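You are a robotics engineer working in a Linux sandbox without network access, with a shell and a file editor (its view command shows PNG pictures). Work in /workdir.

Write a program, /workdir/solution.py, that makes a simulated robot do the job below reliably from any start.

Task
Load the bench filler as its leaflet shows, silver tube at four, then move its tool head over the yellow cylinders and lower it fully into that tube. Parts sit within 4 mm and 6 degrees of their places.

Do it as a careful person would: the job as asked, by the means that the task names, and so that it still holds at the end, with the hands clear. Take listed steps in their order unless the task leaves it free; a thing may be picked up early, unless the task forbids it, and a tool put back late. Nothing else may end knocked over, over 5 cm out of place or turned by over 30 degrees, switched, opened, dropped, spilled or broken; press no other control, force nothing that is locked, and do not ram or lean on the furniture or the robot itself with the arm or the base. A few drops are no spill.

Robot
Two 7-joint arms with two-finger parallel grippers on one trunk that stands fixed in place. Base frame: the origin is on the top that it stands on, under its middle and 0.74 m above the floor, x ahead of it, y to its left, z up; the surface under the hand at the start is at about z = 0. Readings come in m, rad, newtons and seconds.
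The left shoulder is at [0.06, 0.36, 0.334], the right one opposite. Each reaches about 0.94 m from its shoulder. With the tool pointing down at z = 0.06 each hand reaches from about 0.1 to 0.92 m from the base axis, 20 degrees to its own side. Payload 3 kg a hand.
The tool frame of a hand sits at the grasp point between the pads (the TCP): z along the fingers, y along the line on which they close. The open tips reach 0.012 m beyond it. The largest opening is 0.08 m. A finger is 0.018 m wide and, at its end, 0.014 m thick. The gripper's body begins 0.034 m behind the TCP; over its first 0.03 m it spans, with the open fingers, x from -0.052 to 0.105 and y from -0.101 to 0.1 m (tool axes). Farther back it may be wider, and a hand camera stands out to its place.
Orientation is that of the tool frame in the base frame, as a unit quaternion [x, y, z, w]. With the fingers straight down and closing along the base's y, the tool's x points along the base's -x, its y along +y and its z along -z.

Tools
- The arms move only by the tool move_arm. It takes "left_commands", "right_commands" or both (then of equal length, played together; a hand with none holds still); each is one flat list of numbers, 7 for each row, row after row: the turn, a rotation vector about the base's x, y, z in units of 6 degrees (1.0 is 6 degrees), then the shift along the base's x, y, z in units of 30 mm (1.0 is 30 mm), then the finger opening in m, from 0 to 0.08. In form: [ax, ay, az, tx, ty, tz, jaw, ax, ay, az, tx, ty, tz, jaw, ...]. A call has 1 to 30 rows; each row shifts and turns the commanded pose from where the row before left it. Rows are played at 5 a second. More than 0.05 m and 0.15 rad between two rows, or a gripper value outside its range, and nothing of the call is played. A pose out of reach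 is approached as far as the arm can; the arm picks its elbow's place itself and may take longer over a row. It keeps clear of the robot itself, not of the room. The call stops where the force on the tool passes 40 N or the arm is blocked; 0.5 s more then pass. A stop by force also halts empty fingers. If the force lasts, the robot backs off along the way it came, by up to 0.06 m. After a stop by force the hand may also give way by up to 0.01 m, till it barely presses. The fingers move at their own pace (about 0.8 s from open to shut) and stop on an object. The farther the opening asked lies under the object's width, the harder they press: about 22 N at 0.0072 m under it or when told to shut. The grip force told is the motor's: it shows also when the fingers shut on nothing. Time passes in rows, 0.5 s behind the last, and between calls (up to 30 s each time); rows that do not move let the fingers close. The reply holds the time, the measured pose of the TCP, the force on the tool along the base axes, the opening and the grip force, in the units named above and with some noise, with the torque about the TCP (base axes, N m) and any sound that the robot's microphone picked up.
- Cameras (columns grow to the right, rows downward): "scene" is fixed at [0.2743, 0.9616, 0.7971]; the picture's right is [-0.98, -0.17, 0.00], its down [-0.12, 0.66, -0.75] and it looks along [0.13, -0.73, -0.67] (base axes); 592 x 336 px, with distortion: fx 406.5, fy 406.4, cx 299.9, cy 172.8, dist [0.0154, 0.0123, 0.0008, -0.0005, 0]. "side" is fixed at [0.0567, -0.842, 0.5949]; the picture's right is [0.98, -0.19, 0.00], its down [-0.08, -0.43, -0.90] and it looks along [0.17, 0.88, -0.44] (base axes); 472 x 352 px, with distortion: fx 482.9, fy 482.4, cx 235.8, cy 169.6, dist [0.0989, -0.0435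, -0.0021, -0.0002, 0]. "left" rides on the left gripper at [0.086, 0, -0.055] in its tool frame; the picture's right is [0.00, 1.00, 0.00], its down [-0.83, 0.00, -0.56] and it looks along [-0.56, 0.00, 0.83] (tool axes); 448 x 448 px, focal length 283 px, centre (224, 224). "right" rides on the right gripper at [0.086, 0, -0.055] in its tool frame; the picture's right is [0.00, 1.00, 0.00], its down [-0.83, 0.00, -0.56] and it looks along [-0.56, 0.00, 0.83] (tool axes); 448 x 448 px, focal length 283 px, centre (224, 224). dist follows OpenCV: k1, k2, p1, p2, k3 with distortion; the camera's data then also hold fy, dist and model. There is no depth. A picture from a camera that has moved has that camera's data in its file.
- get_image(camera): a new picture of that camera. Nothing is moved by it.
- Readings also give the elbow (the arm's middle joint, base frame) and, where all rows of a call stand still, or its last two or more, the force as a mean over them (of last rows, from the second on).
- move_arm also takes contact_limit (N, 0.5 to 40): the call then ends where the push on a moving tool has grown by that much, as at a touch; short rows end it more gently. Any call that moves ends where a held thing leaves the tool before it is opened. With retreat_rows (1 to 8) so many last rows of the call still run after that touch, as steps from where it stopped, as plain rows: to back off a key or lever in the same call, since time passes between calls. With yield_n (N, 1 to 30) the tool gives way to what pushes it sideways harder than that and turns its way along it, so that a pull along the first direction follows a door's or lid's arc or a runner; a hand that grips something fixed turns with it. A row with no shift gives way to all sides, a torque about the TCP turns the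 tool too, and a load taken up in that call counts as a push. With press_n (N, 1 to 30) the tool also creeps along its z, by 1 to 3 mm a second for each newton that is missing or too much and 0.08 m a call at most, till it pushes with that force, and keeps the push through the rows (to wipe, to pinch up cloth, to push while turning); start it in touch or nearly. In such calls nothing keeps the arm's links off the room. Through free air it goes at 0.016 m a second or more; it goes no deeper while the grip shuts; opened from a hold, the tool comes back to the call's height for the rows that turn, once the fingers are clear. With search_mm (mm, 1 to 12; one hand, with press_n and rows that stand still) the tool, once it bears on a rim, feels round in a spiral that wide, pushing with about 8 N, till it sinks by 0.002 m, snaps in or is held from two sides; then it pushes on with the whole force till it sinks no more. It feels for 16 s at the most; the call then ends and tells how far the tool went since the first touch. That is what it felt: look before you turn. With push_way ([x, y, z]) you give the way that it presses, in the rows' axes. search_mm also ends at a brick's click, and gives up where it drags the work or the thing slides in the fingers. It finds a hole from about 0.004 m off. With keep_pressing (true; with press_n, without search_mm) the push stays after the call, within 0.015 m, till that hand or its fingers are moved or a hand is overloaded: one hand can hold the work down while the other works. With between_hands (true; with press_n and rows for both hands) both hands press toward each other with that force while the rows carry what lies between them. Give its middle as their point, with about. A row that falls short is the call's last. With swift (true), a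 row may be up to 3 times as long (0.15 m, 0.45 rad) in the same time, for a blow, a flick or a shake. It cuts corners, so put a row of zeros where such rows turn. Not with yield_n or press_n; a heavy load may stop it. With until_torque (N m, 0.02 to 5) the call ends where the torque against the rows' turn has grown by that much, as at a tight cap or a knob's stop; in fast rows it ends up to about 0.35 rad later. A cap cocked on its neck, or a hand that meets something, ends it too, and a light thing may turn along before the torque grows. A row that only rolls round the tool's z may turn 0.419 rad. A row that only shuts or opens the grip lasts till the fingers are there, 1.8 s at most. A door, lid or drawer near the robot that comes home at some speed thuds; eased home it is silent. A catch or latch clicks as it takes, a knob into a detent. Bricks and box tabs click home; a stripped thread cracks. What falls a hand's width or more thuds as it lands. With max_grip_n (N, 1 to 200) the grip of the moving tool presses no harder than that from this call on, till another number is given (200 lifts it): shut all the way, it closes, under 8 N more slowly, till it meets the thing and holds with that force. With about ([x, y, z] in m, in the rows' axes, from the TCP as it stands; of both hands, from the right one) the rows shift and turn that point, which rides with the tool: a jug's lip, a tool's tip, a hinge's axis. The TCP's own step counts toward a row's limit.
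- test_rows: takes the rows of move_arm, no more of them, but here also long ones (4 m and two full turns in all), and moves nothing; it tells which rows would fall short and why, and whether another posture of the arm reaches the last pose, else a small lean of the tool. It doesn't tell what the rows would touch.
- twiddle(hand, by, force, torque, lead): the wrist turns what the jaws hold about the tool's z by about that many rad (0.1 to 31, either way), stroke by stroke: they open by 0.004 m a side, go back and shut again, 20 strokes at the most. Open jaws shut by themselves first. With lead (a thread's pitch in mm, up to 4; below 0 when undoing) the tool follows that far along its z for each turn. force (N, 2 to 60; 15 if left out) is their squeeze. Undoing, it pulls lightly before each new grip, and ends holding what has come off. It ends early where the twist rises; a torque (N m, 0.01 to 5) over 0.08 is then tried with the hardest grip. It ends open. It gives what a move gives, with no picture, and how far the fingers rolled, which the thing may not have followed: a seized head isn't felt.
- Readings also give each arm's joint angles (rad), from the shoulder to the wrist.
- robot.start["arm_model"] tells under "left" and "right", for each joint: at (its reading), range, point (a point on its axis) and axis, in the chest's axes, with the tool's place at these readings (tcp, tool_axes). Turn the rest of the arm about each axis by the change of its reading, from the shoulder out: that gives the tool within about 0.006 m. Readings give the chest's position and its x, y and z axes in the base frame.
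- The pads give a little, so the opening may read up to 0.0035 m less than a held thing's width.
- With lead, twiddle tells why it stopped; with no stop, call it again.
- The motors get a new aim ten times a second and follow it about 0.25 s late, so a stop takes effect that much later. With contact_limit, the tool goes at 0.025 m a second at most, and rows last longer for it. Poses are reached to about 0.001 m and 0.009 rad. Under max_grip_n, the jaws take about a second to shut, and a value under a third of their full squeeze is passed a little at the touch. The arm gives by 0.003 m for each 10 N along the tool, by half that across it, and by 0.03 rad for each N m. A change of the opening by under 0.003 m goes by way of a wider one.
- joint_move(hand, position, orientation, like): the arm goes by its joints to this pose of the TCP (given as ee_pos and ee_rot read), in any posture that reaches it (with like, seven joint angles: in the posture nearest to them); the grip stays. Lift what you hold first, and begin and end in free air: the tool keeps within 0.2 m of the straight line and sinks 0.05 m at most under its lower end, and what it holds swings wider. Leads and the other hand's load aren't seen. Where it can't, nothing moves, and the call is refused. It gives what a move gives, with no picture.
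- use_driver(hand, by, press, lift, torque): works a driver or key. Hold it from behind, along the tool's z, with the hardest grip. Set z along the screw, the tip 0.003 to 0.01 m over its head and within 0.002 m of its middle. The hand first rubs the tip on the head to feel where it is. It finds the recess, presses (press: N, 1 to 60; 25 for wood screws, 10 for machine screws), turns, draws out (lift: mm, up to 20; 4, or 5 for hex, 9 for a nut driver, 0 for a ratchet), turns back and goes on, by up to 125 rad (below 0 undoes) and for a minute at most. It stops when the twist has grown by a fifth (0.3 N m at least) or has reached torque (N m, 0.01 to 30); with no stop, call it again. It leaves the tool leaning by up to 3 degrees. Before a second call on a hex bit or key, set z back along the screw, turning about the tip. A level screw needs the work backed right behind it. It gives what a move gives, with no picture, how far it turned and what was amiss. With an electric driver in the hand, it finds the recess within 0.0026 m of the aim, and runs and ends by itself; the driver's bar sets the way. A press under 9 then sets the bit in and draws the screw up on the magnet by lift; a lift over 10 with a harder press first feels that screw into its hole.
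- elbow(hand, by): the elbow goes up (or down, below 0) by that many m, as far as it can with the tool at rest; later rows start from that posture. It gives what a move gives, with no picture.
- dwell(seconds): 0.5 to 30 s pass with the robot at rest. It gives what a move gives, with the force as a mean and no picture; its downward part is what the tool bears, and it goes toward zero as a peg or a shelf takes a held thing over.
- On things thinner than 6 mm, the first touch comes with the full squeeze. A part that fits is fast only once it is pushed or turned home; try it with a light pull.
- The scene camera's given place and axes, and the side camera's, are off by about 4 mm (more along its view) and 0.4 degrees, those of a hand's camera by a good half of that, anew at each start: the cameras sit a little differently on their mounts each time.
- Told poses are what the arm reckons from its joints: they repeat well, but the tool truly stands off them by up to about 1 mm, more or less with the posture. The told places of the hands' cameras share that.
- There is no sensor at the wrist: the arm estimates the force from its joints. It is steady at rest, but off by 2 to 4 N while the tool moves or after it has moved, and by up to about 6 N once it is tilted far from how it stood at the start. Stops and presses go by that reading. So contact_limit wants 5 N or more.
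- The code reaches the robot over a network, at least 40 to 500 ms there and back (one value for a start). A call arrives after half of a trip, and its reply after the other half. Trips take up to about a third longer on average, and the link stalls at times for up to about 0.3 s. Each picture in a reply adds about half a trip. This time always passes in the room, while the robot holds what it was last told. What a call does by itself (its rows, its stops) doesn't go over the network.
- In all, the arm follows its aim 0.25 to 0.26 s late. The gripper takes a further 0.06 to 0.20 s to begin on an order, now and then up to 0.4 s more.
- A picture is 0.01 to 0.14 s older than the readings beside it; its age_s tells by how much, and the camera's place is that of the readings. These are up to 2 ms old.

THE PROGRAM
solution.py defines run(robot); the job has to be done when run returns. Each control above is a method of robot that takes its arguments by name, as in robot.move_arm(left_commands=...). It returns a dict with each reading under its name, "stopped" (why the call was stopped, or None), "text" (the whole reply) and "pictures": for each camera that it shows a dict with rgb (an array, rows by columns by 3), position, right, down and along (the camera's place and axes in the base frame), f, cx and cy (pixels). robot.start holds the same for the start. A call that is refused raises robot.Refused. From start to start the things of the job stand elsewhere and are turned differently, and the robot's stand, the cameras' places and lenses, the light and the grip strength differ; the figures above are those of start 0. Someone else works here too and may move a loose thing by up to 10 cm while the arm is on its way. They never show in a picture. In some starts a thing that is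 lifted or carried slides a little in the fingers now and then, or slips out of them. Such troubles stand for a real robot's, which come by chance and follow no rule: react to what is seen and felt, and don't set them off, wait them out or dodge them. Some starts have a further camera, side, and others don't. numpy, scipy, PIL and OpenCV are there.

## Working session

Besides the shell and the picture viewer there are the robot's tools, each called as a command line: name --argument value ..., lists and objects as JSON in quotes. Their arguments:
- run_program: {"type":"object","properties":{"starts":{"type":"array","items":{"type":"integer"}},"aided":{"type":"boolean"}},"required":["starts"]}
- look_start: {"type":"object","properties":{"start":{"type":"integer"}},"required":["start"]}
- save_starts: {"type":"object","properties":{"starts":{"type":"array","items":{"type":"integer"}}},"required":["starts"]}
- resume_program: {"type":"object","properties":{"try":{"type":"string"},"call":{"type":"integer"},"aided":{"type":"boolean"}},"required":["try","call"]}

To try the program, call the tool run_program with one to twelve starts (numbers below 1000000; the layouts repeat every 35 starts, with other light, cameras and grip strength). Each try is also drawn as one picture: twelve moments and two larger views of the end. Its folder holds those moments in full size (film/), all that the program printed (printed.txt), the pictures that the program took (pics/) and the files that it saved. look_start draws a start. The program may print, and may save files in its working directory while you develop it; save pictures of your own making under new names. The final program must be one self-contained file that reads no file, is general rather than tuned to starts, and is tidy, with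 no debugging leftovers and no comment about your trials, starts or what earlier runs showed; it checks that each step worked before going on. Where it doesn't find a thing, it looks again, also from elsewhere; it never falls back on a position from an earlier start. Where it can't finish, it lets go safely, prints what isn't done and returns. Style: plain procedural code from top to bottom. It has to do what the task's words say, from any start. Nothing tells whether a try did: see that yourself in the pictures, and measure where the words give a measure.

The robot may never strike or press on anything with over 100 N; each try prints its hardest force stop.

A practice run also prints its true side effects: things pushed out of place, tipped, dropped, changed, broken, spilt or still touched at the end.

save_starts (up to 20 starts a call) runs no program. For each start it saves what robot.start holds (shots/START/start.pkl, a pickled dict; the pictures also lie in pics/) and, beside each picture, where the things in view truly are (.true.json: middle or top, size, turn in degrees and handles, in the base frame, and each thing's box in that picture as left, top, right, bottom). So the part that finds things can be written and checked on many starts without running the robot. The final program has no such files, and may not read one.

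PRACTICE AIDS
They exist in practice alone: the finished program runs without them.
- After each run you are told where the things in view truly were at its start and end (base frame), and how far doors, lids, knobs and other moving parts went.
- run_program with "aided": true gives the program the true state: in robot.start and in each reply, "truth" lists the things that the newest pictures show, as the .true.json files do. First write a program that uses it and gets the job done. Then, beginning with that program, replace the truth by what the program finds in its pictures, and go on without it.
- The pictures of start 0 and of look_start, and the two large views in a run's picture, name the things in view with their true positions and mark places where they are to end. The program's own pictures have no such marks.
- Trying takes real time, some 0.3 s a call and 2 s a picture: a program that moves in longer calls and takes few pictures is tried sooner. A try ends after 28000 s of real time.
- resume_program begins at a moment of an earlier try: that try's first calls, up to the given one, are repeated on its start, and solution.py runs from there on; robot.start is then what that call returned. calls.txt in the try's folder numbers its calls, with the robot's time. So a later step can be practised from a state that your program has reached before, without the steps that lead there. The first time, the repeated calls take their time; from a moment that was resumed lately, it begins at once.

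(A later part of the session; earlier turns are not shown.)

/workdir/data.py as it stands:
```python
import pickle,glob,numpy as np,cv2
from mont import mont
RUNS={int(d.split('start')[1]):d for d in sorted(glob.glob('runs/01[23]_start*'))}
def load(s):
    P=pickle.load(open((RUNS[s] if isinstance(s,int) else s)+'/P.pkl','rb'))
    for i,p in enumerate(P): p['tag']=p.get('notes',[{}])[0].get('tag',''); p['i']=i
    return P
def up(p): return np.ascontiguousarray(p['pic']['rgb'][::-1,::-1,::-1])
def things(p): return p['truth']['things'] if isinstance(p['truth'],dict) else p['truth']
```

run_program --starts '[25,26,27]' --aided true

```text
start 25: the program ran to its end; ended at 4864 s after 1590 calls; force stops 3, the hardest at 40 N; side effects: bf tube1 was dropped, not set down; bf tube2 was dropped, not set down; bf tube4 was dropped, not set down; picture: runs/025_start25/film.png
truly, at the start (base frame, m): small yellow cylinder middle [0.192, 0.115, 0.035], turned 162.0 degrees; short black tube middle [0.239, 0.67, 0.063], turned -90.0 degrees; small yellow cylinder middle [0.217, -0.051, 0.035], turned -59.0 degrees; short black tube middle [0.471, 0.67, 0.063], turned -90.0 degrees; small yellow cylinder middle [0.327, 0.045, 0.035], turned -20.0 degrees; short black tube middle [0.355, 0.67, 0.063], turned -90.0 degrees; small yellow cylinder middle [0.312, -0.086, 0.035], turned -136.0 degrees; short silver tube middle [0.297, 0.67, 0.063], turned -90.0 degrees; small yellow cylinder middle [0.444, 0.014, 0.035], turned -98.0 degrees; short black tube middle [0.413, 0.67, 0.063], turned -90.0 degrees; filler tool head middle [0.361, 0.55, 0.249], slid to 0.0 (shut 0.0, open 0.04); filler carriage middle [0.415, 0.55, 0.182], slid to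 0.0 (shut 0.0, open 0.407); filler leaflet middle [0.605, 0.092, 0.133], turned -90.0 degrees; hose chart middle [0.624, -0.44, 0.133], turned -90.0 degrees; yellow hose plug middle [0.375, -0.19, 0.008], turned -90.0 degrees; yellow hose plug middle [0.375, -0.27, 0.008], turned -90.0 degrees
truly, at the end (base frame, m): small yellow cylinder middle [0.36, 0.37, 0.051], turned 90.0 degrees; short black tube middle [0.362, 0.145, 0.086], turned 70.0 degrees; small yellow cylinder middle [0.359, 0.219, 0.051], turned 0.0 degrees; short black tube middle [0.359, 0.295, 0.086], turned -176.0 degrees; small yellow cylinder middle [0.36, 0.447, 0.051], turned 180.0 degrees; short black tube middle [0.361, 0.446, 0.086], turned 173.0 degrees; small yellow cylinder middle [0.361, 0.144, 0.051], turned -90.0 degrees; short silver tube middle [0.201, 0.237, 0.013], turned 90.0 degrees; small yellow cylinder middle [0.36, 0.295, 0.051], turned -90.0 degrees; short black tube middle [0.173, 0.546, 0.013], turned 110.0 degrees; filler tool head middle [0.361, 0.55, 0.249], slid to 0.0 (shut 0.0, open 0.04); filler carriage middle [0.415, 0.55, 0.182], slid to 0.0 (shut 0.0, open 0.407)
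truly, parts that move: filler tool head slides from 0 (shut) to 40 (open) mm: 0 at the start, 0 to 0 on the way, 0 at the end; filler carriage slides from 0 (shut) to 407 (open) mm: 0 at the start, 0 to 0 on the way, 0 at the end
Not done: setting the tubes into the holders

start 26: the program ran to its end; ended at 10686 s after 3569 calls; force stops 0; side effects: bf tube2 was dropped, not set down; bf tube0 was dropped, not set down; bf tube4 was dropped, not set down; bf tube3 was dropped, not set down; picture: runs/025_start26/film.png
truly, at the start (base frame, m): small yellow cylinder middle [0.189, -0.056, 0.035], turned -169.0 degrees; short black tube middle [0.239, 0.57, 0.063], turned -90.0 degrees; small yellow cylinder middle [0.238, -0.136, 0.035], turned -97.0 degrees; short black tube middle [0.471, 0.57, 0.063], turned -90.0 degrees; small yellow cylinder middle [0.352, -0.077, 0.035], turned -73.0 degrees; short black tube middle [0.355, 0.57, 0.063], turned -90.0 degrees; small yellow cylinder middle [0.378, -0.222, 0.035], turned 76.0 degrees; short silver tube middle [0.297, 0.57, 0.063], turned -90.0 degrees; small yellow cylinder middle [0.437, -0.072, 0.035], turned -91.0 degrees; short black tube middle [0.413, 0.57, 0.063], turned -90.0 degrees; filler carriage middle [0.415, 0.45, 0.182], slid to 0.0 (shut 0.0, open 0.407); filler tool head middle [0.361, 0.45, 0.249], slid to 0.0 (shut 0.0, open 0.04); hose chart middle [0.624, -0.54, 0.133], turned -90.0 degrees; yellow hose plug middle [0.375, -0.29, 0.008], turned -90.0 degrees; yellow hose plug middle [0.375, -0.37, 0.008], turned -90.0 degrees; blue hose plug middle [0.375, -0.43, 0.008], turned -90.0 degrees
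truly, at the end (base frame, m): small yellow cylinder middle [0.36, 0.196, 0.051], turned -90.0 degrees; short black tube middle [0.278, 0.469, 0.013], turned 164.0 degrees; small yellow cylinder middle [0.36, 0.119, 0.051], turned 90.0 degrees; short black tube middle [0.36, 0.196, 0.086], turned -94.0 degrees; small yellow cylinder middle [0.359, 0.347, 0.051], turned 90.0 degrees; short black tube middle [0.362, 0.045, 0.086], turned -131.0 degrees; small yellow cylinder middle [0.361, 0.044, 0.051], turned 90.0 degrees; short silver tube middle [0.204, 0.472, 0.013], turned -113.0 degrees; small yellow cylinder middle [0.36, 0.272, 0.051], turned -90.0 degrees; short black tube middle [0.36, 0.273, 0.086], turned -57.0 degrees; filler tool head middle [0.361, 0.45, 0.249], slid to 0.0 (shut 0.0, open 0.04); filler carriage middle [0.415, 0.45, 0.182], slid to 0.0 (shut 0.0, open 0.407)
truly, parts that move: filler carriage slides from 0 (shut) to 407 (open) mm: 0 at the start, 0 to 0 on the way, 0 at the end; filler tool head slides from 0 (shut) to 40 (open) mm: 0 at the start, 0 to 0 on the way, 0 at the end
Not done: setting the tubes into the holders

start 27: the program ran to its end; ended at 2963 s after 1197 calls; force stops 0; side effects: bf tube2 was dropped, not set down; bf tube4 was dropped, not set down; picture: runs/025_start27/film.png
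truly, at the start (base frame, m): small yellow cylinder middle [0.091, -0.111, 0.035], turned 176.0 degrees; short black tube middle [0.239, 0.47, 0.063], turned -90.0 degrees; small yellow cylinder middle [0.136, -0.2, 0.035], turned 122.0 degrees; short black tube middle [0.471, 0.47, 0.063], turned -90.0 degrees; small yellow cylinder middle [0.254, -0.184, 0.035], turned -62.0 degrees; short black tube middle [0.355, 0.47, 0.063], turned -90.0 degrees; small yellow cylinder middle [0.344, -0.252, 0.035], turned 24.0 degrees; short silver tube middle [0.297, 0.47, 0.063], turned -90.0 degrees; small yellow cylinder middle [0.413, -0.156, 0.035], turned 82.0 degrees; short black tube middle [0.413, 0.47, 0.063], turned -90.0 degrees; filler leaflet middle [0.601, -0.101, 0.133], turned -86.0 degrees; blue hose plug middle [0.375, -0.53, 0.008], turned -90.0 degrees; yellow hose plug middle [0.375, -0.47, 0.008], turned -90.0 degrees; hose chart middle [0.624, -0.64, 0.133], turned -90.0 degrees; blue hose plug middle [0.375, -0.61, 0.008], turned -90.0 degrees; yellow hose plug middle [0.375, -0.39, 0.008], turned -90.0 degrees
truly, at the end (base frame, m): small yellow cylinder middle [0.359, 0.094, 0.051], turned -90.0 degrees; short black tube middle [0.473, 0.038, 0.013], turned 3.0 degrees; small yellow cylinder middle [0.361, -0.057, 0.051], turned -90.0 degrees; short black tube middle [0.538, 0.252, 0.013], turned 84.0 degrees; small yellow cylinder middle [0.36, 0.172, 0.051], turned 90.0 degrees; short black tube middle [0.36, -0.056, 0.086], turned 12.0 degrees; small yellow cylinder middle [0.36, 0.018, 0.051], turned 90.0 degrees; short silver tube middle [0.36, 0.019, 0.086], turned -141.0 degrees; small yellow cylinder middle [0.36, 0.247, 0.051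], turned 90.0 degrees; short black tube middle [0.359, 0.172, 0.086], turned -108.0 degrees; filler tool head middle [0.361, 0.35, 0.249], slid to 0.0 (shut 0.0, open 0.04)
truly, parts that move: filler tool head slides from 0 (shut) to 40 (open) mm: 0 at the start, 0 to 0 on the way, 0 at the end; filler carriage slides from 0 (shut) to 407 (open) mm: 0 at the start, 0 to 0.2 on the way, 0.2 at the end
Not done: setting the tubes into the holders
```

```bash
cd /workdir; python tr.py '025*' | cut -c1-900
```

```text
== runs/025_start25 y0=0.55 REFUSED@ no route@73 Cl1[-12,37,11]>[0,-15] 
 DROP[-10,33,24] Cl4[-9,32,2]>[28,34] p30b[-9,28,1] p32b[22,34,10] p33b[23,34,8] Cl2[18,34,2]>[0,-15] p34b[23,35,1] REFUSED@ p36b[0,-15,17]t0 p37b[0,-15,16]t3 Cl1[-6,37,11]>[0,-8] 
 DROP[-4,-6,23] p40s[-16,-6,1] (33 looks)Cl1[0,38,11]>[0,0] 
 DROP[-9,8,26] p75b[-12,17,1] Cl4[-13,22,2]>[0,15] REFUSED@ Cl5[-13,22,2]>[0,15] p78b[2,13,17]t4 p79b[0,15,15]t0 Cl1[5,38,11]>[0,0] 
 DROP[-9,24,31] Cl3[-23,24,2]>[-13,-20] p82b[-19,25,1] (41 looks)Cl1[11,38,11]>[0,0] 
 DROP[10,18,26] Pl1[19,17][0,11] p126b[15,20,1] (39 looks)Pl-0[23,20][-6,0] (28 looks)Pl1[19,17][0,11] (34 looks)Pl3[19,17][0,11] (29 looks)Pl-1[18,22][0,-4] (36 looks)Cl4[-4,-20,3]>[0,-8] (29 looks)Pl3[19,18][0,9] Cr3[-46,-64,5]>[-19,-32] p329b[15,25,1] REFUSED@ LEANT@1375 Cr4[-46,-64,5]>[-19,-32] no route@1375 LEANT@1376 no route@1376 Cr4[-46,-64,5]>[-19,-32] LEANT@1377 Cr5[-46,-64,5]>[-19,-32] REFUSED@ LEANT@1378 Pr-5[-47,-71][0,12] LEANT@1379 LEANT@1380 Pl-5[-47,-70][0,12] no route@1382 Pr-4[-47,-70][0,12] FORCE@1384 Pl-3[-47,-69][0,12] no route@1385 Pr-3[-47,-71][0,12] LEANT@1387 Pr-2[-46,-68][0,12] no route@1387 Pr-2[-47,-70][0,12] LEANT@1388 Pl-2[-47,-70][0,12] LEANT@1389 REFUSED@ Pr-1[-47,-70][0,12] LEANT@1399 no route@1399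 Pr-1[-47,-71][0,12] LEANT@1400 Pr-0[-47,-70][0,12] LEANT@1401 REFUSED@ Pl-0[-47,-69][0,12] no route@1406 Pr1[-46,-69][-3,6] REFUSED@ Pr0[-47,-71][0,12] LEANT@
== runs/025_start26 y0=0.45 Cl1[-12,37,11]>[0,-15] 
 DROP[-12,38,27] Pl-0[-18,30][8,0] p33b[-15,30,3]t111 Pl1[-18,30][7,0] Pr3[-10,19][1,3] p39b[-8,27,1] Cl2[0,37,11]>[0,-15] 
 DROP[-7,-13,24] Cl2[-15,-16,2]>[-16,-25] p43b[-19,-16,1] p45b[-13,-20,10] p46b[-13,-20,8] Cl2[-11,-16,2]>[0,-15] p48b[-13,-21,1] p50b[0,-15,17]t0 p51b[0,-15,16]t0 Cl1[-6,37,11]>[0,-8] 
 DROP[-9,25,31] p54s[-14,28,2]t104 (44 looks)REFUSED@ REFUSED@ no route@475 (4 looks)Cl1[5,37,11]>[0,0] 
 DROP[5,38,23] p104b[7,49,1] (43 looks)Cl3[12,49,4]>[0,0] (44 looks)Cl3[12,49,2]>[0,0] LOST@827 (42 looks)Pl5[-6,20][2,0] no route@987 (39 looks)Cl2[3,49,2]>[0,0] (34 looks)Cl3[8,48,2]>[19,39] p313b[22,34,10]t88 p314b[22,34,8] Cl3[23,34,2]>[19,39] p315b[22,34,1] (34 looks)Pl1[-6,32][-5,-5] (33 looks)Cl4[25,30,2]>[0,8] NO BYPASS@1534 p386b[0,8,17]t1 p387b[0,8,15]t1 Pl-3[-8,32][8,0] REFUSED@ Pl-2[-8,31][8,0] Cl1[11,37,11]>[0,0] 
 DROP[12,31,24] Pl-5[-4,32][-8,-7] p391b[18,23,1] Pl-2[20,19][3,7] p394b[19,27,1] (20 looks)Pl-4[-7,31][11,0] (34 looks)Cl3[22,27,4]>[0,0] (37 looks)Pr2[5,10][0,2] (39 looks)Cl2[23,29,2]>[0,0] p528b[0,0,17]t0 p529b[0,0,16]t0 Pl4[-9,20][0,2] no route@2123 Pl4[-8,21][3,5] Pl5[-9,20][0,2] Pl5[-8,21][3,5] (40 looks)Pl1[-18,32][0,-6] (43 looks)Pl2[-11,30][-3,-7] (37 looks)Pl2[-13,30][0,-5] (34 looks)Pl1[-16,32][0,-6] (31 looks)Pl4[-16,33][-2,-4] (44 looks)Pl1[-6,22][3,2] REFUSED@ Pl2[-6,20][4,3] no route@2986 Pl3[-5,20][2,2] (10 looks)Pl5[-9,32][0,-10] (62 looks)no route@3257 no route@3257 no route@3263 (3 looks)Cr3[-50,-39,4]>[-10,-37] no route@3288 no route@3289 Cr3[-50,-39,4]>[-10,-37] NOT GRIPPED@3301 REFUSED@ (62 looks)Pl5[-9,21][1,4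] (0 looks) Not done
== runs/025_start27 y0=0.35 Cl1[-1,37,11]>[0,-15] 
 DROP[-4,12,33] Pl-2[-13,25][-3,-6] p34b[-11,20,1] p36b[-12,17,1] Cr3[-8,18,2]>[-7,-8] p39b[-13,-8,10] p40b[-12,-8,8]t89 Cr2[-17,-8,2]>[0,-15] p41b[-12,-9,1] p43b[0,-15,17]t0 p44b[0,-15,15]t0 Cl2[-6,37,11]>[0,-8] 
 DROP[-5,36,24] p47s[-5,36,9]t0 Cl1[-5,36,14]>[0,-8] p50s[0,-8,17]t0 p51s[0,-8,16]t1 Cl2[-12,37,11]>[0,0] 
 DROP[-2,1,22] Cr3[-19,0,2]>[0,0] p54b[-15,1,1] LOST@339 p56b[2,0,17]t31 p57b[5,0,8]t13 (3 looks)Cl2[5,38,11]>[0,0] 
 DROP[-2,33,32] p62b[6,32,1] Pl0[-2,32][3,0] REFUSED@ Pl2[-2,32][3,0] Pl3[-2,32][3,0] Pl3[-2,32][2,-1] (28 looks)Cl0[6,0,14]>[0,0] Pl4[-2,32][2,-1] Pl4[-2,33][2,-1] (30 looks)Pl4[-2,32][2,-1] (27 looks)Cl2[6,0,12]>[0,0] (24 looks)Cl1[11,38,11]>[0,0] 
 DROP[8,11,26] Pr-0[4,3][0,-10] p185b[18,16,1] p187b[11,-6,1] (33 looks)Pl2[-2,33][7,0] REFUSED@ Pl3[-2,32][4,0] p221b[9,32,1] (10 looks)Pl3[1,32][2,1] Pl2[2,32][2,1] p234b[11,32,1] (13 looks)Pl2[4,32][2,1] Cl3[17,32,2]>[0,8] REFUSED@ p250b[0,8,15]t0 (2 looks) Not done
```

```bash
cd /workdir && ls && wc -l src/*.py && cat mk.sh && cat src/a_head.py
```

```text
data.py
dev.py
ed.py
ev.sh
geo.py
lib0.py
m1.py
m2.py
mk.sh
mont.py
op.py
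p1.py
p2.py
p3.py
p4.py
p5.py
p6.py
p7.py
pics
runs
shots
sim.py
sl.py
solution.py
src
src_lane_backup
st.py
start0
sum18.sh
t1.py
t10.py
t11.py
t12.py
t13.py
t14.py
t15.py
t16.py
t17.py
t18.py
t19.py
t2.py
t20.py
t21.py
t22.py
t23.py
t24.py
t25.py
t26.py
t27.py
t28.py
t29.py
t3.py
t30.py
t31.py
t32.py
t33.py
t34.py
t35.py
t36.py
t37.py
t38.py
t39.py
t4.py
t40.py
t41.py
t5.py
t6.py
t7.py
t8.py
t9.py
t_disc.py
t_held.py
t_lie.py
t_map.py
t_plan.py
t_rec.py
t_route.py
tab.py
tab2.py
toy.py
toy2.py
toy3.py
toy4.py
tr.py
v
   113 src/a_head.py
   283 src/b_kin.py
   225 src/c_move.py
   261 src/d_plan.py
    48 src/dbg.py
   271 src/e_see.py
    68 src/exp1.py
    57 src/exp2.py
   108 src/exp3.py
    26 src/exp4.py
    17 src/exp5.py
    18 src/exp6.py
    25 src/exp7.py
    25 src/exp8.py
    22 src/exp9.py
   421 src/f_find.py
   492 src/g_main.py
  2480 total
#!/bin/bash
cd /workdir
if [ "$1" = final ]; then cat src/{a_head,b_kin,c_move,d_plan,e_see,f_find,g_main}.py | grep -v '#DBG' > solution.py
else cat src/{a_head,b_kin,c_move,d_plan,e_see,f_find,g_main}.py ${1:+src/$1.py} src/dbg.py > solution.py; fi
python -c "import solution" && (python -m pyflakes solution.py 2>/dev/null; wc -l solution.py)
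"""Load the bench filler as its leaflet shows, then lower its head into the silver tube.

The leaflet's order: five yellow holders into the nests, a tube into each holder (the silver
one at four), the carriage to four, the head down. Lengths are in m, angles in rad unless
they are named degrees, and a pose is a 4 x 4 matrix in the base frame.
"""
import functools
import heapq
import itertools

import cv2
import numpy as np
from scipy import ndimage
from scipy.optimize import least_squares
from scipy.spatial.transform import Rotation

# The filler, in a frame on the table under nest 3: x toward the rail, y toward nest 1.
PITCH = 0.076
NEST_Y = {n: (3 - n) * PITCH for n in range(1, 6)}
PLATE_TOP, NEST_FLOOR, NEST_RIM = 0.006, 0.016, 0.022
LABEL_X, LABEL_Z = -0.044, 0.0163
LABELS = np.array([(LABEL_X, y, LABEL_Z) for y in NEST_Y.values()])
CARRIAGE_HOME = 0.255
KNOB_X, KNOB_Z, KNOB_TOP, KNOB_RADIUS = 0.054, 0.308, 0.321, 0.014
HANDLE_X, HANDLE_Z, HANDLE_TOP, HEAD_STROKE = -0.039, 0.21, 0.2195, 0.04
RACK_X, RACK_Y, RACK_PITCH, RACK_FLOOR, RACK_TOP = -0.005, 0.375, 0.058, 0.005, 0.036
SILVER_NEST = 4

# The parts, in a frame at the middle of the foot with z up the axis.
HOLDER_HEIGHT, HOLDER_RADIUS, BORE_RADIUS, BORE_FLOOR = 0.07, 0.0225, 0.014, 0.012
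FLANGE_HALF, FLANGE_HEIGHT = 0.028, 0.0095
TUBE_HEIGHT, TUBE_RADIUS, NECK_RADIUS = 0.115, 0.013, 0.0109

# The robot faces a wall. Its left arm is the mirror image of the right one.
WALL_X = 0.705
HANDS = ("left", "right")
OTHER = {"left": "right", "right": "left"}
PARKED = np.array([-0.7, -0.35, 0.0, 1.9, 0.0, 1.59, 0.0])
UPPER_ARM = np.array([0.0825, 0.0, 0.316])
FOREARM = np.array([-0.0825, 0.0, 0.384])
WRIST = np.array([-0.088, 0.0, 0.207])
MIRROR = {"left": np.array([1.0, -1.0, 1.0]), "right": np.ones(3)}
DOWN = np.diag([-1.0, 1.0, -1.0])
UP = np.array([0.0, 0.0, 1.0])
OPEN = 0.08
CAMERA = np.array([[0, -0.827, -0.5622, 0.086], [1, 0, 0, 0], [0, -0.5622, 0.827, -0.055],
                   [0, 0, 0, 1]])


# ---------------------------------------------------------------- geometry

def turn(axis, angle):
    """Rotation matrices about the axis 0, 1 or 2, for one angle or an array of them."""
    angle = np.asarray(angle, float)
    i, j = (axis + 1) % 3, (axis + 2) % 3
    rot = np.zeros(angle.shape + (3, 3))
    rot[..., axis, axis] = 1
    rot[..., i, i] = rot[..., j, j] = np.cos(angle)
    rot[..., j, i] = np.sin(angle)
    rot[..., i, j] = -rot[..., j, i]
    return rot


def frame(origin=(0, 0, 0), rot=np.eye(3)):
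    pose = np.eye(4)
    pose[:3, :3], pose[:3, 3] = rot, origin
    return pose


def inverse(pose):
    return frame(-pose[:3, :3].T @ pose[:3, 3], pose[:3, :3].T)


def shifted(pose, by):
    return frame(pose[:3, 3] + by, pose[:3, :3])


def nudged(pose, step):
    """The pose after a shift and a turn, six numbers in its own axes."""
    return pose @ frame(step[:3], Rotation.from_rotvec(step[3:]).as_matrix())


def apply(pose, points):
    return np.asarray(points, float) @ pose[:3, :3].T + pose[:3, 3]


def difference(a, b):
    """The shift and the rotation vector, in base axes, that lead from pose a to pose b."""
    return b[:3, 3] - a[:3, 3], Rotation.from_matrix(b[:3, :3] @ a[:3, :3].T).as_rotvec()


def length(v):
    return np.sqrt(np.sum(np.square(v), axis=-1))


def unit(v):
    return v / np.maximum(length(v), 1e-12)[..., None]


def pointing(yaw_degrees, lean_degrees=0.0):
    """Tool axes: fingers down, the hand leaning to its camera's side, then turned about z."""
    return turn(2, np.radians(yaw_degrees)) @ turn(1, -np.radians(lean_degrees)) @ DOWN


def tilt(pose):
    return np.arccos(np.clip(pose[2, 2], -1, 1))


def upright(pose, height):
    """The pose stood straight at a height, with its place and heading kept."""
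    return frame((*pose[:2, 3], height), turn(2, np.arctan2(pose[1, 0], pose[0, 0])))
```

```bash
cd /workdir && cat src/g_main.py
```

```text
# ---------------------------------------------------------------- looking round

def look(job, points, reach, yaws, leans, hands=HANDS):
    """A picture of points from the easiest of the given sides that shows them, or None."""
    points = np.atleast_2d(points)
    sight = apply(CAMERA, reach * unit(np.array([0, -0.1, 1])))
    poses = [frame(points.mean(axis=0), pointing(yaw, lean)) @ frame(-sight)
             for yaw in yaws for lean in leans]
    unseen = np.array([hidden((pose @ CAMERA)[:3, 3], points, finger_solids(pose, OPEN)
                              + scenery({**job, "parts": []}, FLOORS)).mean() for pose in poses])
    for _ in range(3):
        options = []
        for hand in hands:
            index, q, cost = stances(job, hand, poses, obstacles(job, hand) + [layer(0.125)], OPEN)
            cost += 6 * unseen[index] + 0.3 * length(q - joints(job, hand)) + (hand != job["busy"])
            options += [(price, hand, posture) for price, posture in zip(cost, q)]
        if not options:
            break
        _, hand, q = min(options, key=lambda option: option[0])
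        if bring(job, hand, q, job["jaw"][hand]):
            set_jaw(job, hand, OPEN)
            log("look", hand, points.mean(axis=0), reach)  #DBG
            return shoot(job, hand)
    log("NO VIEW", points.mean(axis=0), reach, yaws, leans)  #DBG
    return None


def facing(job, yaws):
    """Yaws that are given from the filler's front, as yaws in the base frame."""
    return np.degrees(np.arctan2(job["filler"][1, 0], job["filler"][0, 0])) + np.array(yaws)


def find_filler(job):
    """Finds the filler, then fixes its pose and the cameras' mounts from views all round it."""
    for x, y in itertools.product((0.33, 0.45), (0.25, 0.1, 0.4, -0.05, -0.25)):
        view = look(job, (x, y, 0), 0.55, (0, -20, 20), [-25])
        job["filler"] = view and spot_filler(view)
        if job["filler"] is not None:
            break
    else:
        return False
    job["filler"] = upright(job["filler"], 0.0)
    sightings = []
    for hand, side in (("left", -1), ("right", 1)):
        for reach, yaws, leans in ((0.25, [0], (-10, -20)), (0.42, (60, 45), [-25]),
                                   (0.26, (90, 80), (-25, -20)), (0.27, (180, 165, 150), (-30, -25))):
            view = look(job, apply(job["filler"], LABELS), reach, facing(job, side * np.array(yaws)),
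                        leans, [hand])
            note(tag="cal")  #DBG
            seen = view and spot_filler(view)
            if seen is not None and length(np.concatenate(difference(seen, job["filler"]))) < 0.05:
                sightings.append((view, seen))
    if len(sightings) >= 3:
        job["mount"], job["filler"] = fit_mounts(sightings)
    return len(sightings) >= 3


def look_at_nests(job, kind):
    row = [middle_of(kind, seat(job["filler"], kind, nest)) for nest in NEST_Y]
    return look(job, row, 0.32, facing(job, (0, -10, 10)), (0, -10))


def search_views(job, kind):
    """Pictures of the places where missing parts may be, the likeliest first."""
    patch = block(both(0.06), both(0.06), [0.03])
    if job["last seen"] is not None:
        spot = job["last seen"] * [1, 1, 0]
        yield look(job, spot + patch, 0.33, facing(job, range(-90, 91, 30)), (0, -10))
        yield look_at_nests(job, kind)
    if kind == "tube":
        slots = [middle_of(kind, slot) for slot in rack_slots(job)]
        yield look(job, slots, 0.28, facing(job, (-90, -75, -60)), (0, 10))
    for yaws, leans in (((0, -30, 30, -60, 60), [-25]), ((-90, 90, -120, 120, 180), (-25, -10))):
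        for x, y in ((-0.08, -0.25), (-0.12, -0.02), (0, -0.45), (-0.05, 0.25), (0.15, 0.25),
                     (0.08, 0), (-0.25, -0.3), (-0.3, -0.05), (-0.15, 0.4), (0.05, 0.6)):
            yield look(job, apply(job["filler"], patch + (x, y, 0)), 0.42, facing(job, yaws), leans)


def seek(job, kind):
    """Looks round until all parts of a kind are known or no view is left."""
    def study(view):
        if view:
            note(tag="seek " + kind)  #DBG
            review(job, view, loose(job, kind))
            discover(job, view, kind)

    checked = set()
    for view in search_views(job, kind):
        study(view)
        for part in filter(doubtful, job["parts"]):
            if part["name"] not in checked:
                checked.add(part["name"])
                study(look(job, apply(part["pose"], INSIDE[kind]), 0.25, SPINS[::2], (0, -15)))
        if len(sure_parts(job, kind)) >= len(NEST_Y):
            break
    for part in filter(doubtful, job["parts"]):
        part["proof"] = CERTAIN - SURE
    job["last seen"] = None


# ---------------------------------------------------------------- loading

BARE_SPOTS = ((-0.13, -0.2), (-0.02, -0.3), (-0.13, -0.08), (-0.13, -0.32), (-0.02, -0.4),
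              (0.22, 0.34))


def is_holding(job, hand, kind):
    return job["jaw"][hand] == 0 and abs(opening(job, hand) - WIDTH[kind]) < 0.0035


def withdraw(job, hand, kind, pose):
    rise(job, hand, pose[2, 3] + LEAST_RISE[kind], pose[2, 3] + RISE[kind])


def take(job, plan):
    """Looks at a part from close by and grips it; returns whether it is in the hand."""
    hand, part = plan["hand"], plan["part"]
    kind, expected = part["kind"], part["pose"]
    if (not bring(job, hand, plan["hover"], PICK_JAW[kind])
            or straight(job, hand, shifted(plan["pose"], UP * LEAST_RISE[kind]))):
        return False
    view = shoot(job, hand)
    note(tag="hover " + kind)  #DBG
    review(job, view, loose(job, kind) if kind == "holder" else [part])
    if kind == "holder":
        discover(job, view, kind)
    if part_at(job, kind, expected) is not part or seated_at(job, part):
        return False
    found = aligned(kind, part["pose"], expected)
    pose = found @ inverse(expected) @ plan["pose"]
    shift, swing = difference(plan["pose"], pose)
    log("  adjust", (1000 * shift).round(1), np.degrees(swing).round(1))  #DBG
    if (length(shift) > 0.012 or length(swing) > 0.15
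            or not is_free(job, hand, pose, PICK_JAW[kind], [part["name"]])):
        return False
    straight(job, hand, shifted(pose, UP * 0.036))
    if straight(job, hand, pose, 0.025, contact_limit=8):
        straight(job, hand, pose, 0.01, contact_limit=8)
    if length(difference(tool(job, hand), pose)[0]) < 0.004:
        set_jaw(job, hand, 0)
    if not is_holding(job, hand, kind):
        log("NOT GRIPPED", opening(job, hand), difference(tool(job, hand), pose)[0])  #DBG
        job["trouble"][hand].append(joints(job, hand))
        forget(job, part)
        return False
    part.update(grip=inverse(tool(job, hand)) @ found, clear=True)
    return True


def measure(job, hand, part, target):
    """Sees how the held part sits in the hand; returns the target as the same picture shows it."""
    kind, view = part["kind"], shoot(job, hand)
    note(tag="held " + kind)  #DBG
    if not is_holding(job, hand, kind):
        return target
    tcp = tool(job, hand)
    pose, part["clear"] = fit_held(view, kind, tcp @ part["grip"], tcp, scenery(job))
    part["grip"] = inverse(tcp) @ pose
    held = part_solids({"kind": kind, "pose": pose})
    shape, pose, without = "tray", job["filler"], ["tray", "strip"]
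    if kind == "tube":
        shape, pose = "sunk holder", target @ frame(-UP * BORE_FLOOR)
        without = [holder["name"] for holder in parts_of(job, "holder")
                   if holder is part_at(job, "holder", pose)]
    if not without or floor_at(job, target[:3, 3]) < NEST_RIM:
        return target
    seen, share = fit(view, shape, pose, [5e-4, 5e-4, 5e-5, 1e-5, 1e-5, 0.001],
                      scenery(job, without) + held, (5, 3, 3), inverse(pose) @ target)
    log("  target share %.2f" % share, (1000 * (seen @ inverse(pose) @ target - target)[:3, 3]).round(1), (seen @ inverse(pose) @ target)[:3, 3])  #DBG
    return seen @ inverse(pose) @ target if share > 0.7 else target


def line_up(job, hand, part, target):
    """Brings the held part square over the target; returns the tool pose that seats it, or None."""
    kind, seen = part["kind"], None
    for _ in range(8):
        if not is_holding(job, hand, kind) or not (part["clear"] or tilt(target) > 1):
            break
        now, grip = tool(job, hand), part["grip"]
        goal = aligned(kind, target if seen is None else seen, now @ grip) @ inverse(grip)
        entry = shifted(goal, UP * ENTRY[kind])
        shift, swing = difference(now, entry)
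        if length(shift[:2]) < 0.04 and length(swing) < 0.4 and is_free(job, hand, goal, PUT_JAW[kind]):
            if seen is not None:
                if shift[2] < -0.01:
                    straight(job, hand, shifted(entry, -UP * shift[2]), 0.05)
                if is_holding(job, hand, kind):
                    straight(job, hand, entry, 0.07)
                if length(shift) < 0.003 and length(swing) < 0.03 and is_holding(job, hand, kind):
                    return goal
        else:
            options = plan_put(job, hand, part, target)
            if not options:
                break
            log("put plan cost %.2f" % options[0][0], options[0][3].round(2))  #DBG
            if seen is not None:
                withdraw(job, hand, kind, goal)
            if not travel(job, hand, options[0][3], part_balls(kind, part["grip"])):
                continue
        seen = measure(job, hand, part, target)
    return None


def put(job, hand, part, target):
    """Lowers the held part on to the target; returns whether it went all the way down."""
    kind = part["kind"]
    for attempt in range(4):
        goal = line_up(job, hand, part, target)
        if goal is None:
            break
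        log("  before", (1000 * difference(goal, tool(job, hand))[0]).round(1), np.degrees(difference(goal, tool(job, hand))[1]).round(2))  #DBG
        straight(job, hand, shifted(goal, -UP * 0.002), 0.02, contact_limit=6)
        if attempt and is_holding(job, hand, kind) and (tool(job, hand) - goal)[2, 3] > HOME[kind]:
            play(job, hand, still(2), press_n=8, search_mm=4, push_way=[0, 0, -1])
            job["aim"][hand] = tool(job, hand)
        log("  down", (1000 * difference(goal, tool(job, hand))[0]).round(1), force(job, hand))  #DBG
        if not is_holding(job, hand, kind):
            break
        off = (tool(job, hand) - goal)[:3, 3]
        if off[2] < HOME[kind] and length(off[:2]) < 0.01:
            return True
        rise(job, hand, goal[2, 3] + ENTRY[kind])
    return False


def has_room(job, part, target):
    others = [solid for other in loose(job, part["kind"]) if other is not part
              for solid in part_solids(other)]
    body = part_balls(part["kind"], target)
    return all(np.all(distance(solid, body[:, :3] + UP * up) > body[:, 3])
               for solid in others for up in (0, 0.05))


def spare_places(job, part):
    """Free places where a part can be set down, to be gripped anew."""
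    spots = sorted([job["filler"] @ frame((x, y, 0)) for x, y in BARE_SPOTS],
                   key=lambda spot: length((spot - part["pose"])[:3, 3]))
    places = [spot @ frame(rot=turn(2, heading))
              for spot in spots for heading in ((0, 0.8) if part["kind"] == "holder" else [0])]
    places += [spot @ frame(rot=turn(2, heading)) @ LYING[part["kind"]]
               for spot in spots[:3] for heading in np.radians(range(0, 360, 60))]
    return [place for place in places if has_room(job, part, place)]


def carry(job, plan):
    """Takes a part to its target, or else to a spare place, and looks at what came of it."""
    hand, part, kind = plan["hand"], plan["part"], plan["part"]["kind"]
    log("CARRY", kind, part["name"], hand, "cost %.2f" % plan["cost"], plan["pose"][:3, 3], plan["pose"][:3, 2].round(2), "to", plan["target"][:3, 3], plan["hover"].round(2))  #DBG
    if not take(job, plan):
        set_jaw(job, hand, PICK_JAW[kind])
        withdraw(job, hand, kind, plan["pose"])
        return
    forget(job, part)
    withdraw(job, hand, kind, plan["pose"])
    for q in plan_bypass(job, hand, part, plan["target"]):
        if not is_holding(job, hand, kind) or not swing_to(job, hand, q):
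            break
    for target in [plan["target"]] + spare_places(job, part):
        if put(job, hand, part, target):
            part["pose"] = target
            part["state"] = "lying" if tilt(target) > 1 else "standing"
            job["parts"].append(part)
            job["last seen"], job["disproved"] = None, []
            break
        if not is_holding(job, hand, kind):
            log("LOST", kind, tool(job, hand)[:3, 3], opening(job, hand))  #DBG
            job["last seen"] = tool(job, hand)[:3, 3]
            break
    else:
        straight(job, hand, shifted(tool(job, hand), -UP * tool(job, hand)[2, 3]), 0.02, contact_limit=6)
    set_jaw(job, hand, PUT_JAW[kind])
    withdraw(job, hand, kind, target @ frame(UP * GRIP_HEIGHT[kind]))
    view = shoot(job, hand)
    note(tag="left " + kind)  #DBG
    review(job, view, [part] * is_known(job, part))
    if len(parts_of(job, kind)) < len(NEST_Y):
        discover(job, view, kind)


def push(job, plan):
    """Pushes a part a short way with the shut fingers; it then has to be found anew."""
    hand, pose, part = plan["hand"], plan["pose"], plan["part"]
    log("PUSH", part["kind"], hand, "cost %.2f" % plan["cost"], pose[:3, 3], pose[:3, 2].round(2), plan["way"], plan["hover"].round(2))  #DBG
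    expected = middle_of(part["kind"], part["pose"])
    if not bring(job, hand, plan["hover"], 0):
        return
    review(job, shoot(job, hand), [part])
    note(tag="push")  #DBG
    if not is_known(job, part) or length(middle_of(part["kind"], part["pose"]) - expected) > 0.008:
        return
    for goal in (pose, shifted(pose, plan["way"])):
        straight(job, hand, goal, 0.02, contact_limit=8)
        if length(difference(tool(job, hand), goal)[0]) > 0.005:
            job["trouble"][hand].append(joints(job, hand))
            break
    straight(job, hand, shifted(pose, UP * (tool(job, hand) - pose)[2, 3]), 0.05)
    rise(job, hand, pose[2, 3] + 0.06)
    part["pose"] = shifted(part["pose"], plan["way"])
    forget(job, part)


def plan_regrip(job, part):
    """The easiest way to set a part down where it can be gripped for its nest, or None."""
    kind, plans = part["kind"], []
    nests = sorted(set(unfilled(job, kind)) & set(nests_for(part)))
    if nests and plan_pick(job, part, part["pose"]):
        for place in spare_places(job, part):
            plan = plan_pick(job, part, place)
            then = plan and plan_pick(job, {**part, "pose": place}, seat(job["filler"], kind, nests[-1]))
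            if then:
                plans.append({**plan, "cost": (plan["cost"] + then["cost"]) / 2})
            if plans and cheapest(plans)["cost"] < 2 + len(plans) / 2:
                break
    return cheapest(plans)


def plan_seating(job, parts):
    """The easiest way to take one of the parts to a nest, the farthest free one if it can be."""
    kind, plans = parts[0]["kind"], []
    for nest, part in itertools.product(unfilled(job, kind)[::1 if kind == "holder" else -1], parts):
        target = seat(job["filler"], kind, nest)
        if nest in nests_for(part) and has_room(job, part, target):
            plans += filter(None, [plan_pick(job, part, target)])
        if plans and cheapest(plans)["cost"] < 2 + len(plans):
            break
    return cheapest(plans)


def moves(job, kind):
    """Plans in the order of their urgency: first for parts astray or in the way on the filler."""
    def urgency(part):
        return part["state"] == "seated", -floor_at(job, middle_of(kind, part["pose"]))

    near = (job["filler"] if kind == "holder" else rack_slots(job)[0])[:3, 3]
    parts = sorted(loose(job, kind), key=lambda part: (urgency(part), length(part["pose"][:3, 3] - near)))
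    for _, group in itertools.groupby(parts, urgency):
        group = list(group)
        yield plan_seating(job, group)
        for part in group:
            yield plan_regrip(job, part)
            yield plan_push(job, part)


def next_move(job, kind):
    """The first easy plan, else the least hard one, else None."""
    hard = []
    for plan in filter(None, moves(job, kind)):
        if plan["cost"] < HARD:
            return plan
        hard.append(plan)
    if not hard:
        job["dead ends"] += [middle_of(kind, part["pose"]) for part in loose(job, kind)]
    return cheapest(hard or filter(None, [plan_push(job, part) for part in loose(job, kind)]))


def load(job, kind):
    """Fills all nests with parts of a kind; returns whether a last look shows them seated."""
    stuck, known = 0, len(NEST_Y)
    for _ in range(45):
        if not unfilled(job, kind):
            view = look_at_nests(job, kind)
            note(tag="row " + kind)  #DBG
            if view:
                review(job, view, parts_of(job, kind))
            if not unfilled(job, kind):
                return True
        if stuck or len(sure_parts(job, kind)) < known:
            seek(job, kind)
            known = len(parts_of(job, kind))
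        plan = next_move(job, kind)
        if plan and "way" in plan:
            push(job, plan)
        elif plan:
            carry(job, plan)
        stuck = 0 if plan else stuck + 1
        if stuck == 2:
            job["disproved"] = []
        if stuck > 2:
            break
    return False


def load_holders(job):
    return load(job, "holder")


def load_tubes(job):
    return load(job, "tube")


# ---------------------------------------------------------------- working the head

def look_at_head(job):
    """Updates the carriage's place and the head's depth; returns whether the head was seen."""
    for y, reach, yaws in ((job["carriage"], 0.24, (0, -10, 10)), (job["carriage"], 0.3, (-25, 25)),
                           (0.15, 0.33, (0, -20, 20)), (-0.05, 0.33, (0, -20, 20))):
        view = look(job, apply(job["filler"], (HANDLE_X, y, HANDLE_TOP + 0.002 - job["lowered"])),
                    reach, facing(job, yaws), (15, 25))
        note(tag="head")  #DBG
        if view and spot_head(job, view):
            return True
    return False


def slide_carriage(job):
    """Slides the carriage by its knob over the silver tube; returns whether it is seen there."""
    for _ in range(4):
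        if not look_at_head(job):
            break
        way = job["filler"][:3, 1] * (NEST_Y[SILVER_NEST] - job["carriage"])
        if length(way) < 0.0025:
            return True
        if job["lowered"] > 0.015:
            break
        poses = [job["filler"] @ frame((KNOB_X, job["carriage"], KNOB_Z), pointing(yaw))
                 for yaw in (0, 180)]
        options = [(cost, hand, pose, hover) for arm in HANDS
                   for cost, hand, pose, hover in plan_hovers(job, arm, poses, 0.06, 0.05, 0.05, ["knob"])
                   if follow(job, hand, hover, [shifted(pose, way * s / 8) for s in range(9)])
                   is not None]
        if not options:
            break
        _, hand, pose, hover = min(options, key=lambda option: option[0])
        if bring(job, hand, hover, 0.06) and not straight(job, hand, pose, 0.025, contact_limit=10):
            set_jaw(job, hand, 0)
            log("knob", opening(job, hand), force(job, hand))  #DBG
            if abs(opening(job, hand) - 2 * KNOB_RADIUS) < 0.006:
                straight(job, hand, shifted(pose, way), 0.08)
                job["carriage"] += (tool(job, hand) - pose)[:3, 3] @ job["filler"][:3, 1]
                log("slid", job["carriage"], force(job, hand))  #DBG
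            set_jaw(job, hand, 0.06)
        rise(job, hand, pose[2, 3] + 0.06)
    return False


def lower_head(job):
    """Presses the head down by its handle; returns whether it is felt and seen at its stop."""
    for _ in range(3):
        top = (HANDLE_X - 0.015, job["carriage"], HANDLE_TOP - job["lowered"])
        poses = [job["filler"] @ frame(top, pointing(yaw, lean)) @ frame((0, 0, -0.014))
                 for yaw in SPINS for lean in (-35, -25, -15, 0, 15, 25, 35)]
        options = [option for hand in HANDS
                   for option in plan_hovers(job, hand, poses, 0, 0.03, 0.03, ["handle"])]
        if not options:
            break
        _, hand, pose, hover = min(options, key=lambda option: option[0])
        if not bring(job, hand, hover, 0):
            continue
        bottom = shifted(pose, -UP * (HEAD_STROKE - job["lowered"]))
        felt = (straight(job, hand, shifted(bottom, UP * 0.005), 0.02, contact_limit=15)
                or straight(job, hand, shifted(bottom, -UP * 0.012), 0.003, contact_limit=12))
        log("pressed", (1000 * difference(bottom, tool(job, hand))[0]).round(1), force(job, hand))  #DBG
        job["lowered"] = min(HEAD_STROKE, HEAD_STROKE + (bottom - tool(job, hand))[2, 3])
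        rise(job, hand, pose[2, 3] + 0.03)
        if look_at_head(job) and felt and job["lowered"] > HEAD_STROKE - 0.003:
            return True
    return False


# ---------------------------------------------------------------- the job

STEPS = (("finding the filler", find_filler),
         ("setting the yellow holders into the nests", load_holders),
         ("setting the tubes into the holders", load_tubes),
         ("sliding the head to four", slide_carriage),
         ("lowering the head into the silver tube", lower_head))


def run(robot):
    start = robot.start
    job = {"robot": robot, "now": start, "random": np.random.default_rng(0),
           "shoulder": {hand: np.add(start["arm_model"][hand]["point"][0], start["chest position"])
                        for hand in HANDS},
           "range": np.array(start["arm_model"]["left"]["range"]),
           "jaw": dict.fromkeys(HANDS, OPEN), "mount": dict.fromkeys(HANDS, np.eye(4)),
           "trouble": {hand: [] for hand in HANDS}, "busy": "left",
           "filler": None, "carriage": CARRIAGE_HOME, "lowered": 0.0,
           "parts": [], "names": itertools.count(), "last seen": None, "disproved": [],
           "dead ends": []}
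    job["aim"] = {hand: tool(job, hand) for hand in HANDS}
    for hand in HANDS:
        rise(job, hand, KNOB_TOP + 0.08)
    for done, (_, step) in enumerate(STEPS):
        log("STEP", _)  #DBG
        if not step(job):
            print("Not done:", "; ".join(name for name, _ in STEPS[done:]))
            break
    else:
        print("Done: the filler is loaded and its head is down in the silver tube.")
    for hand in HANDS:
        park(job, hand)
        set_jaw(job, hand, OPEN)
```

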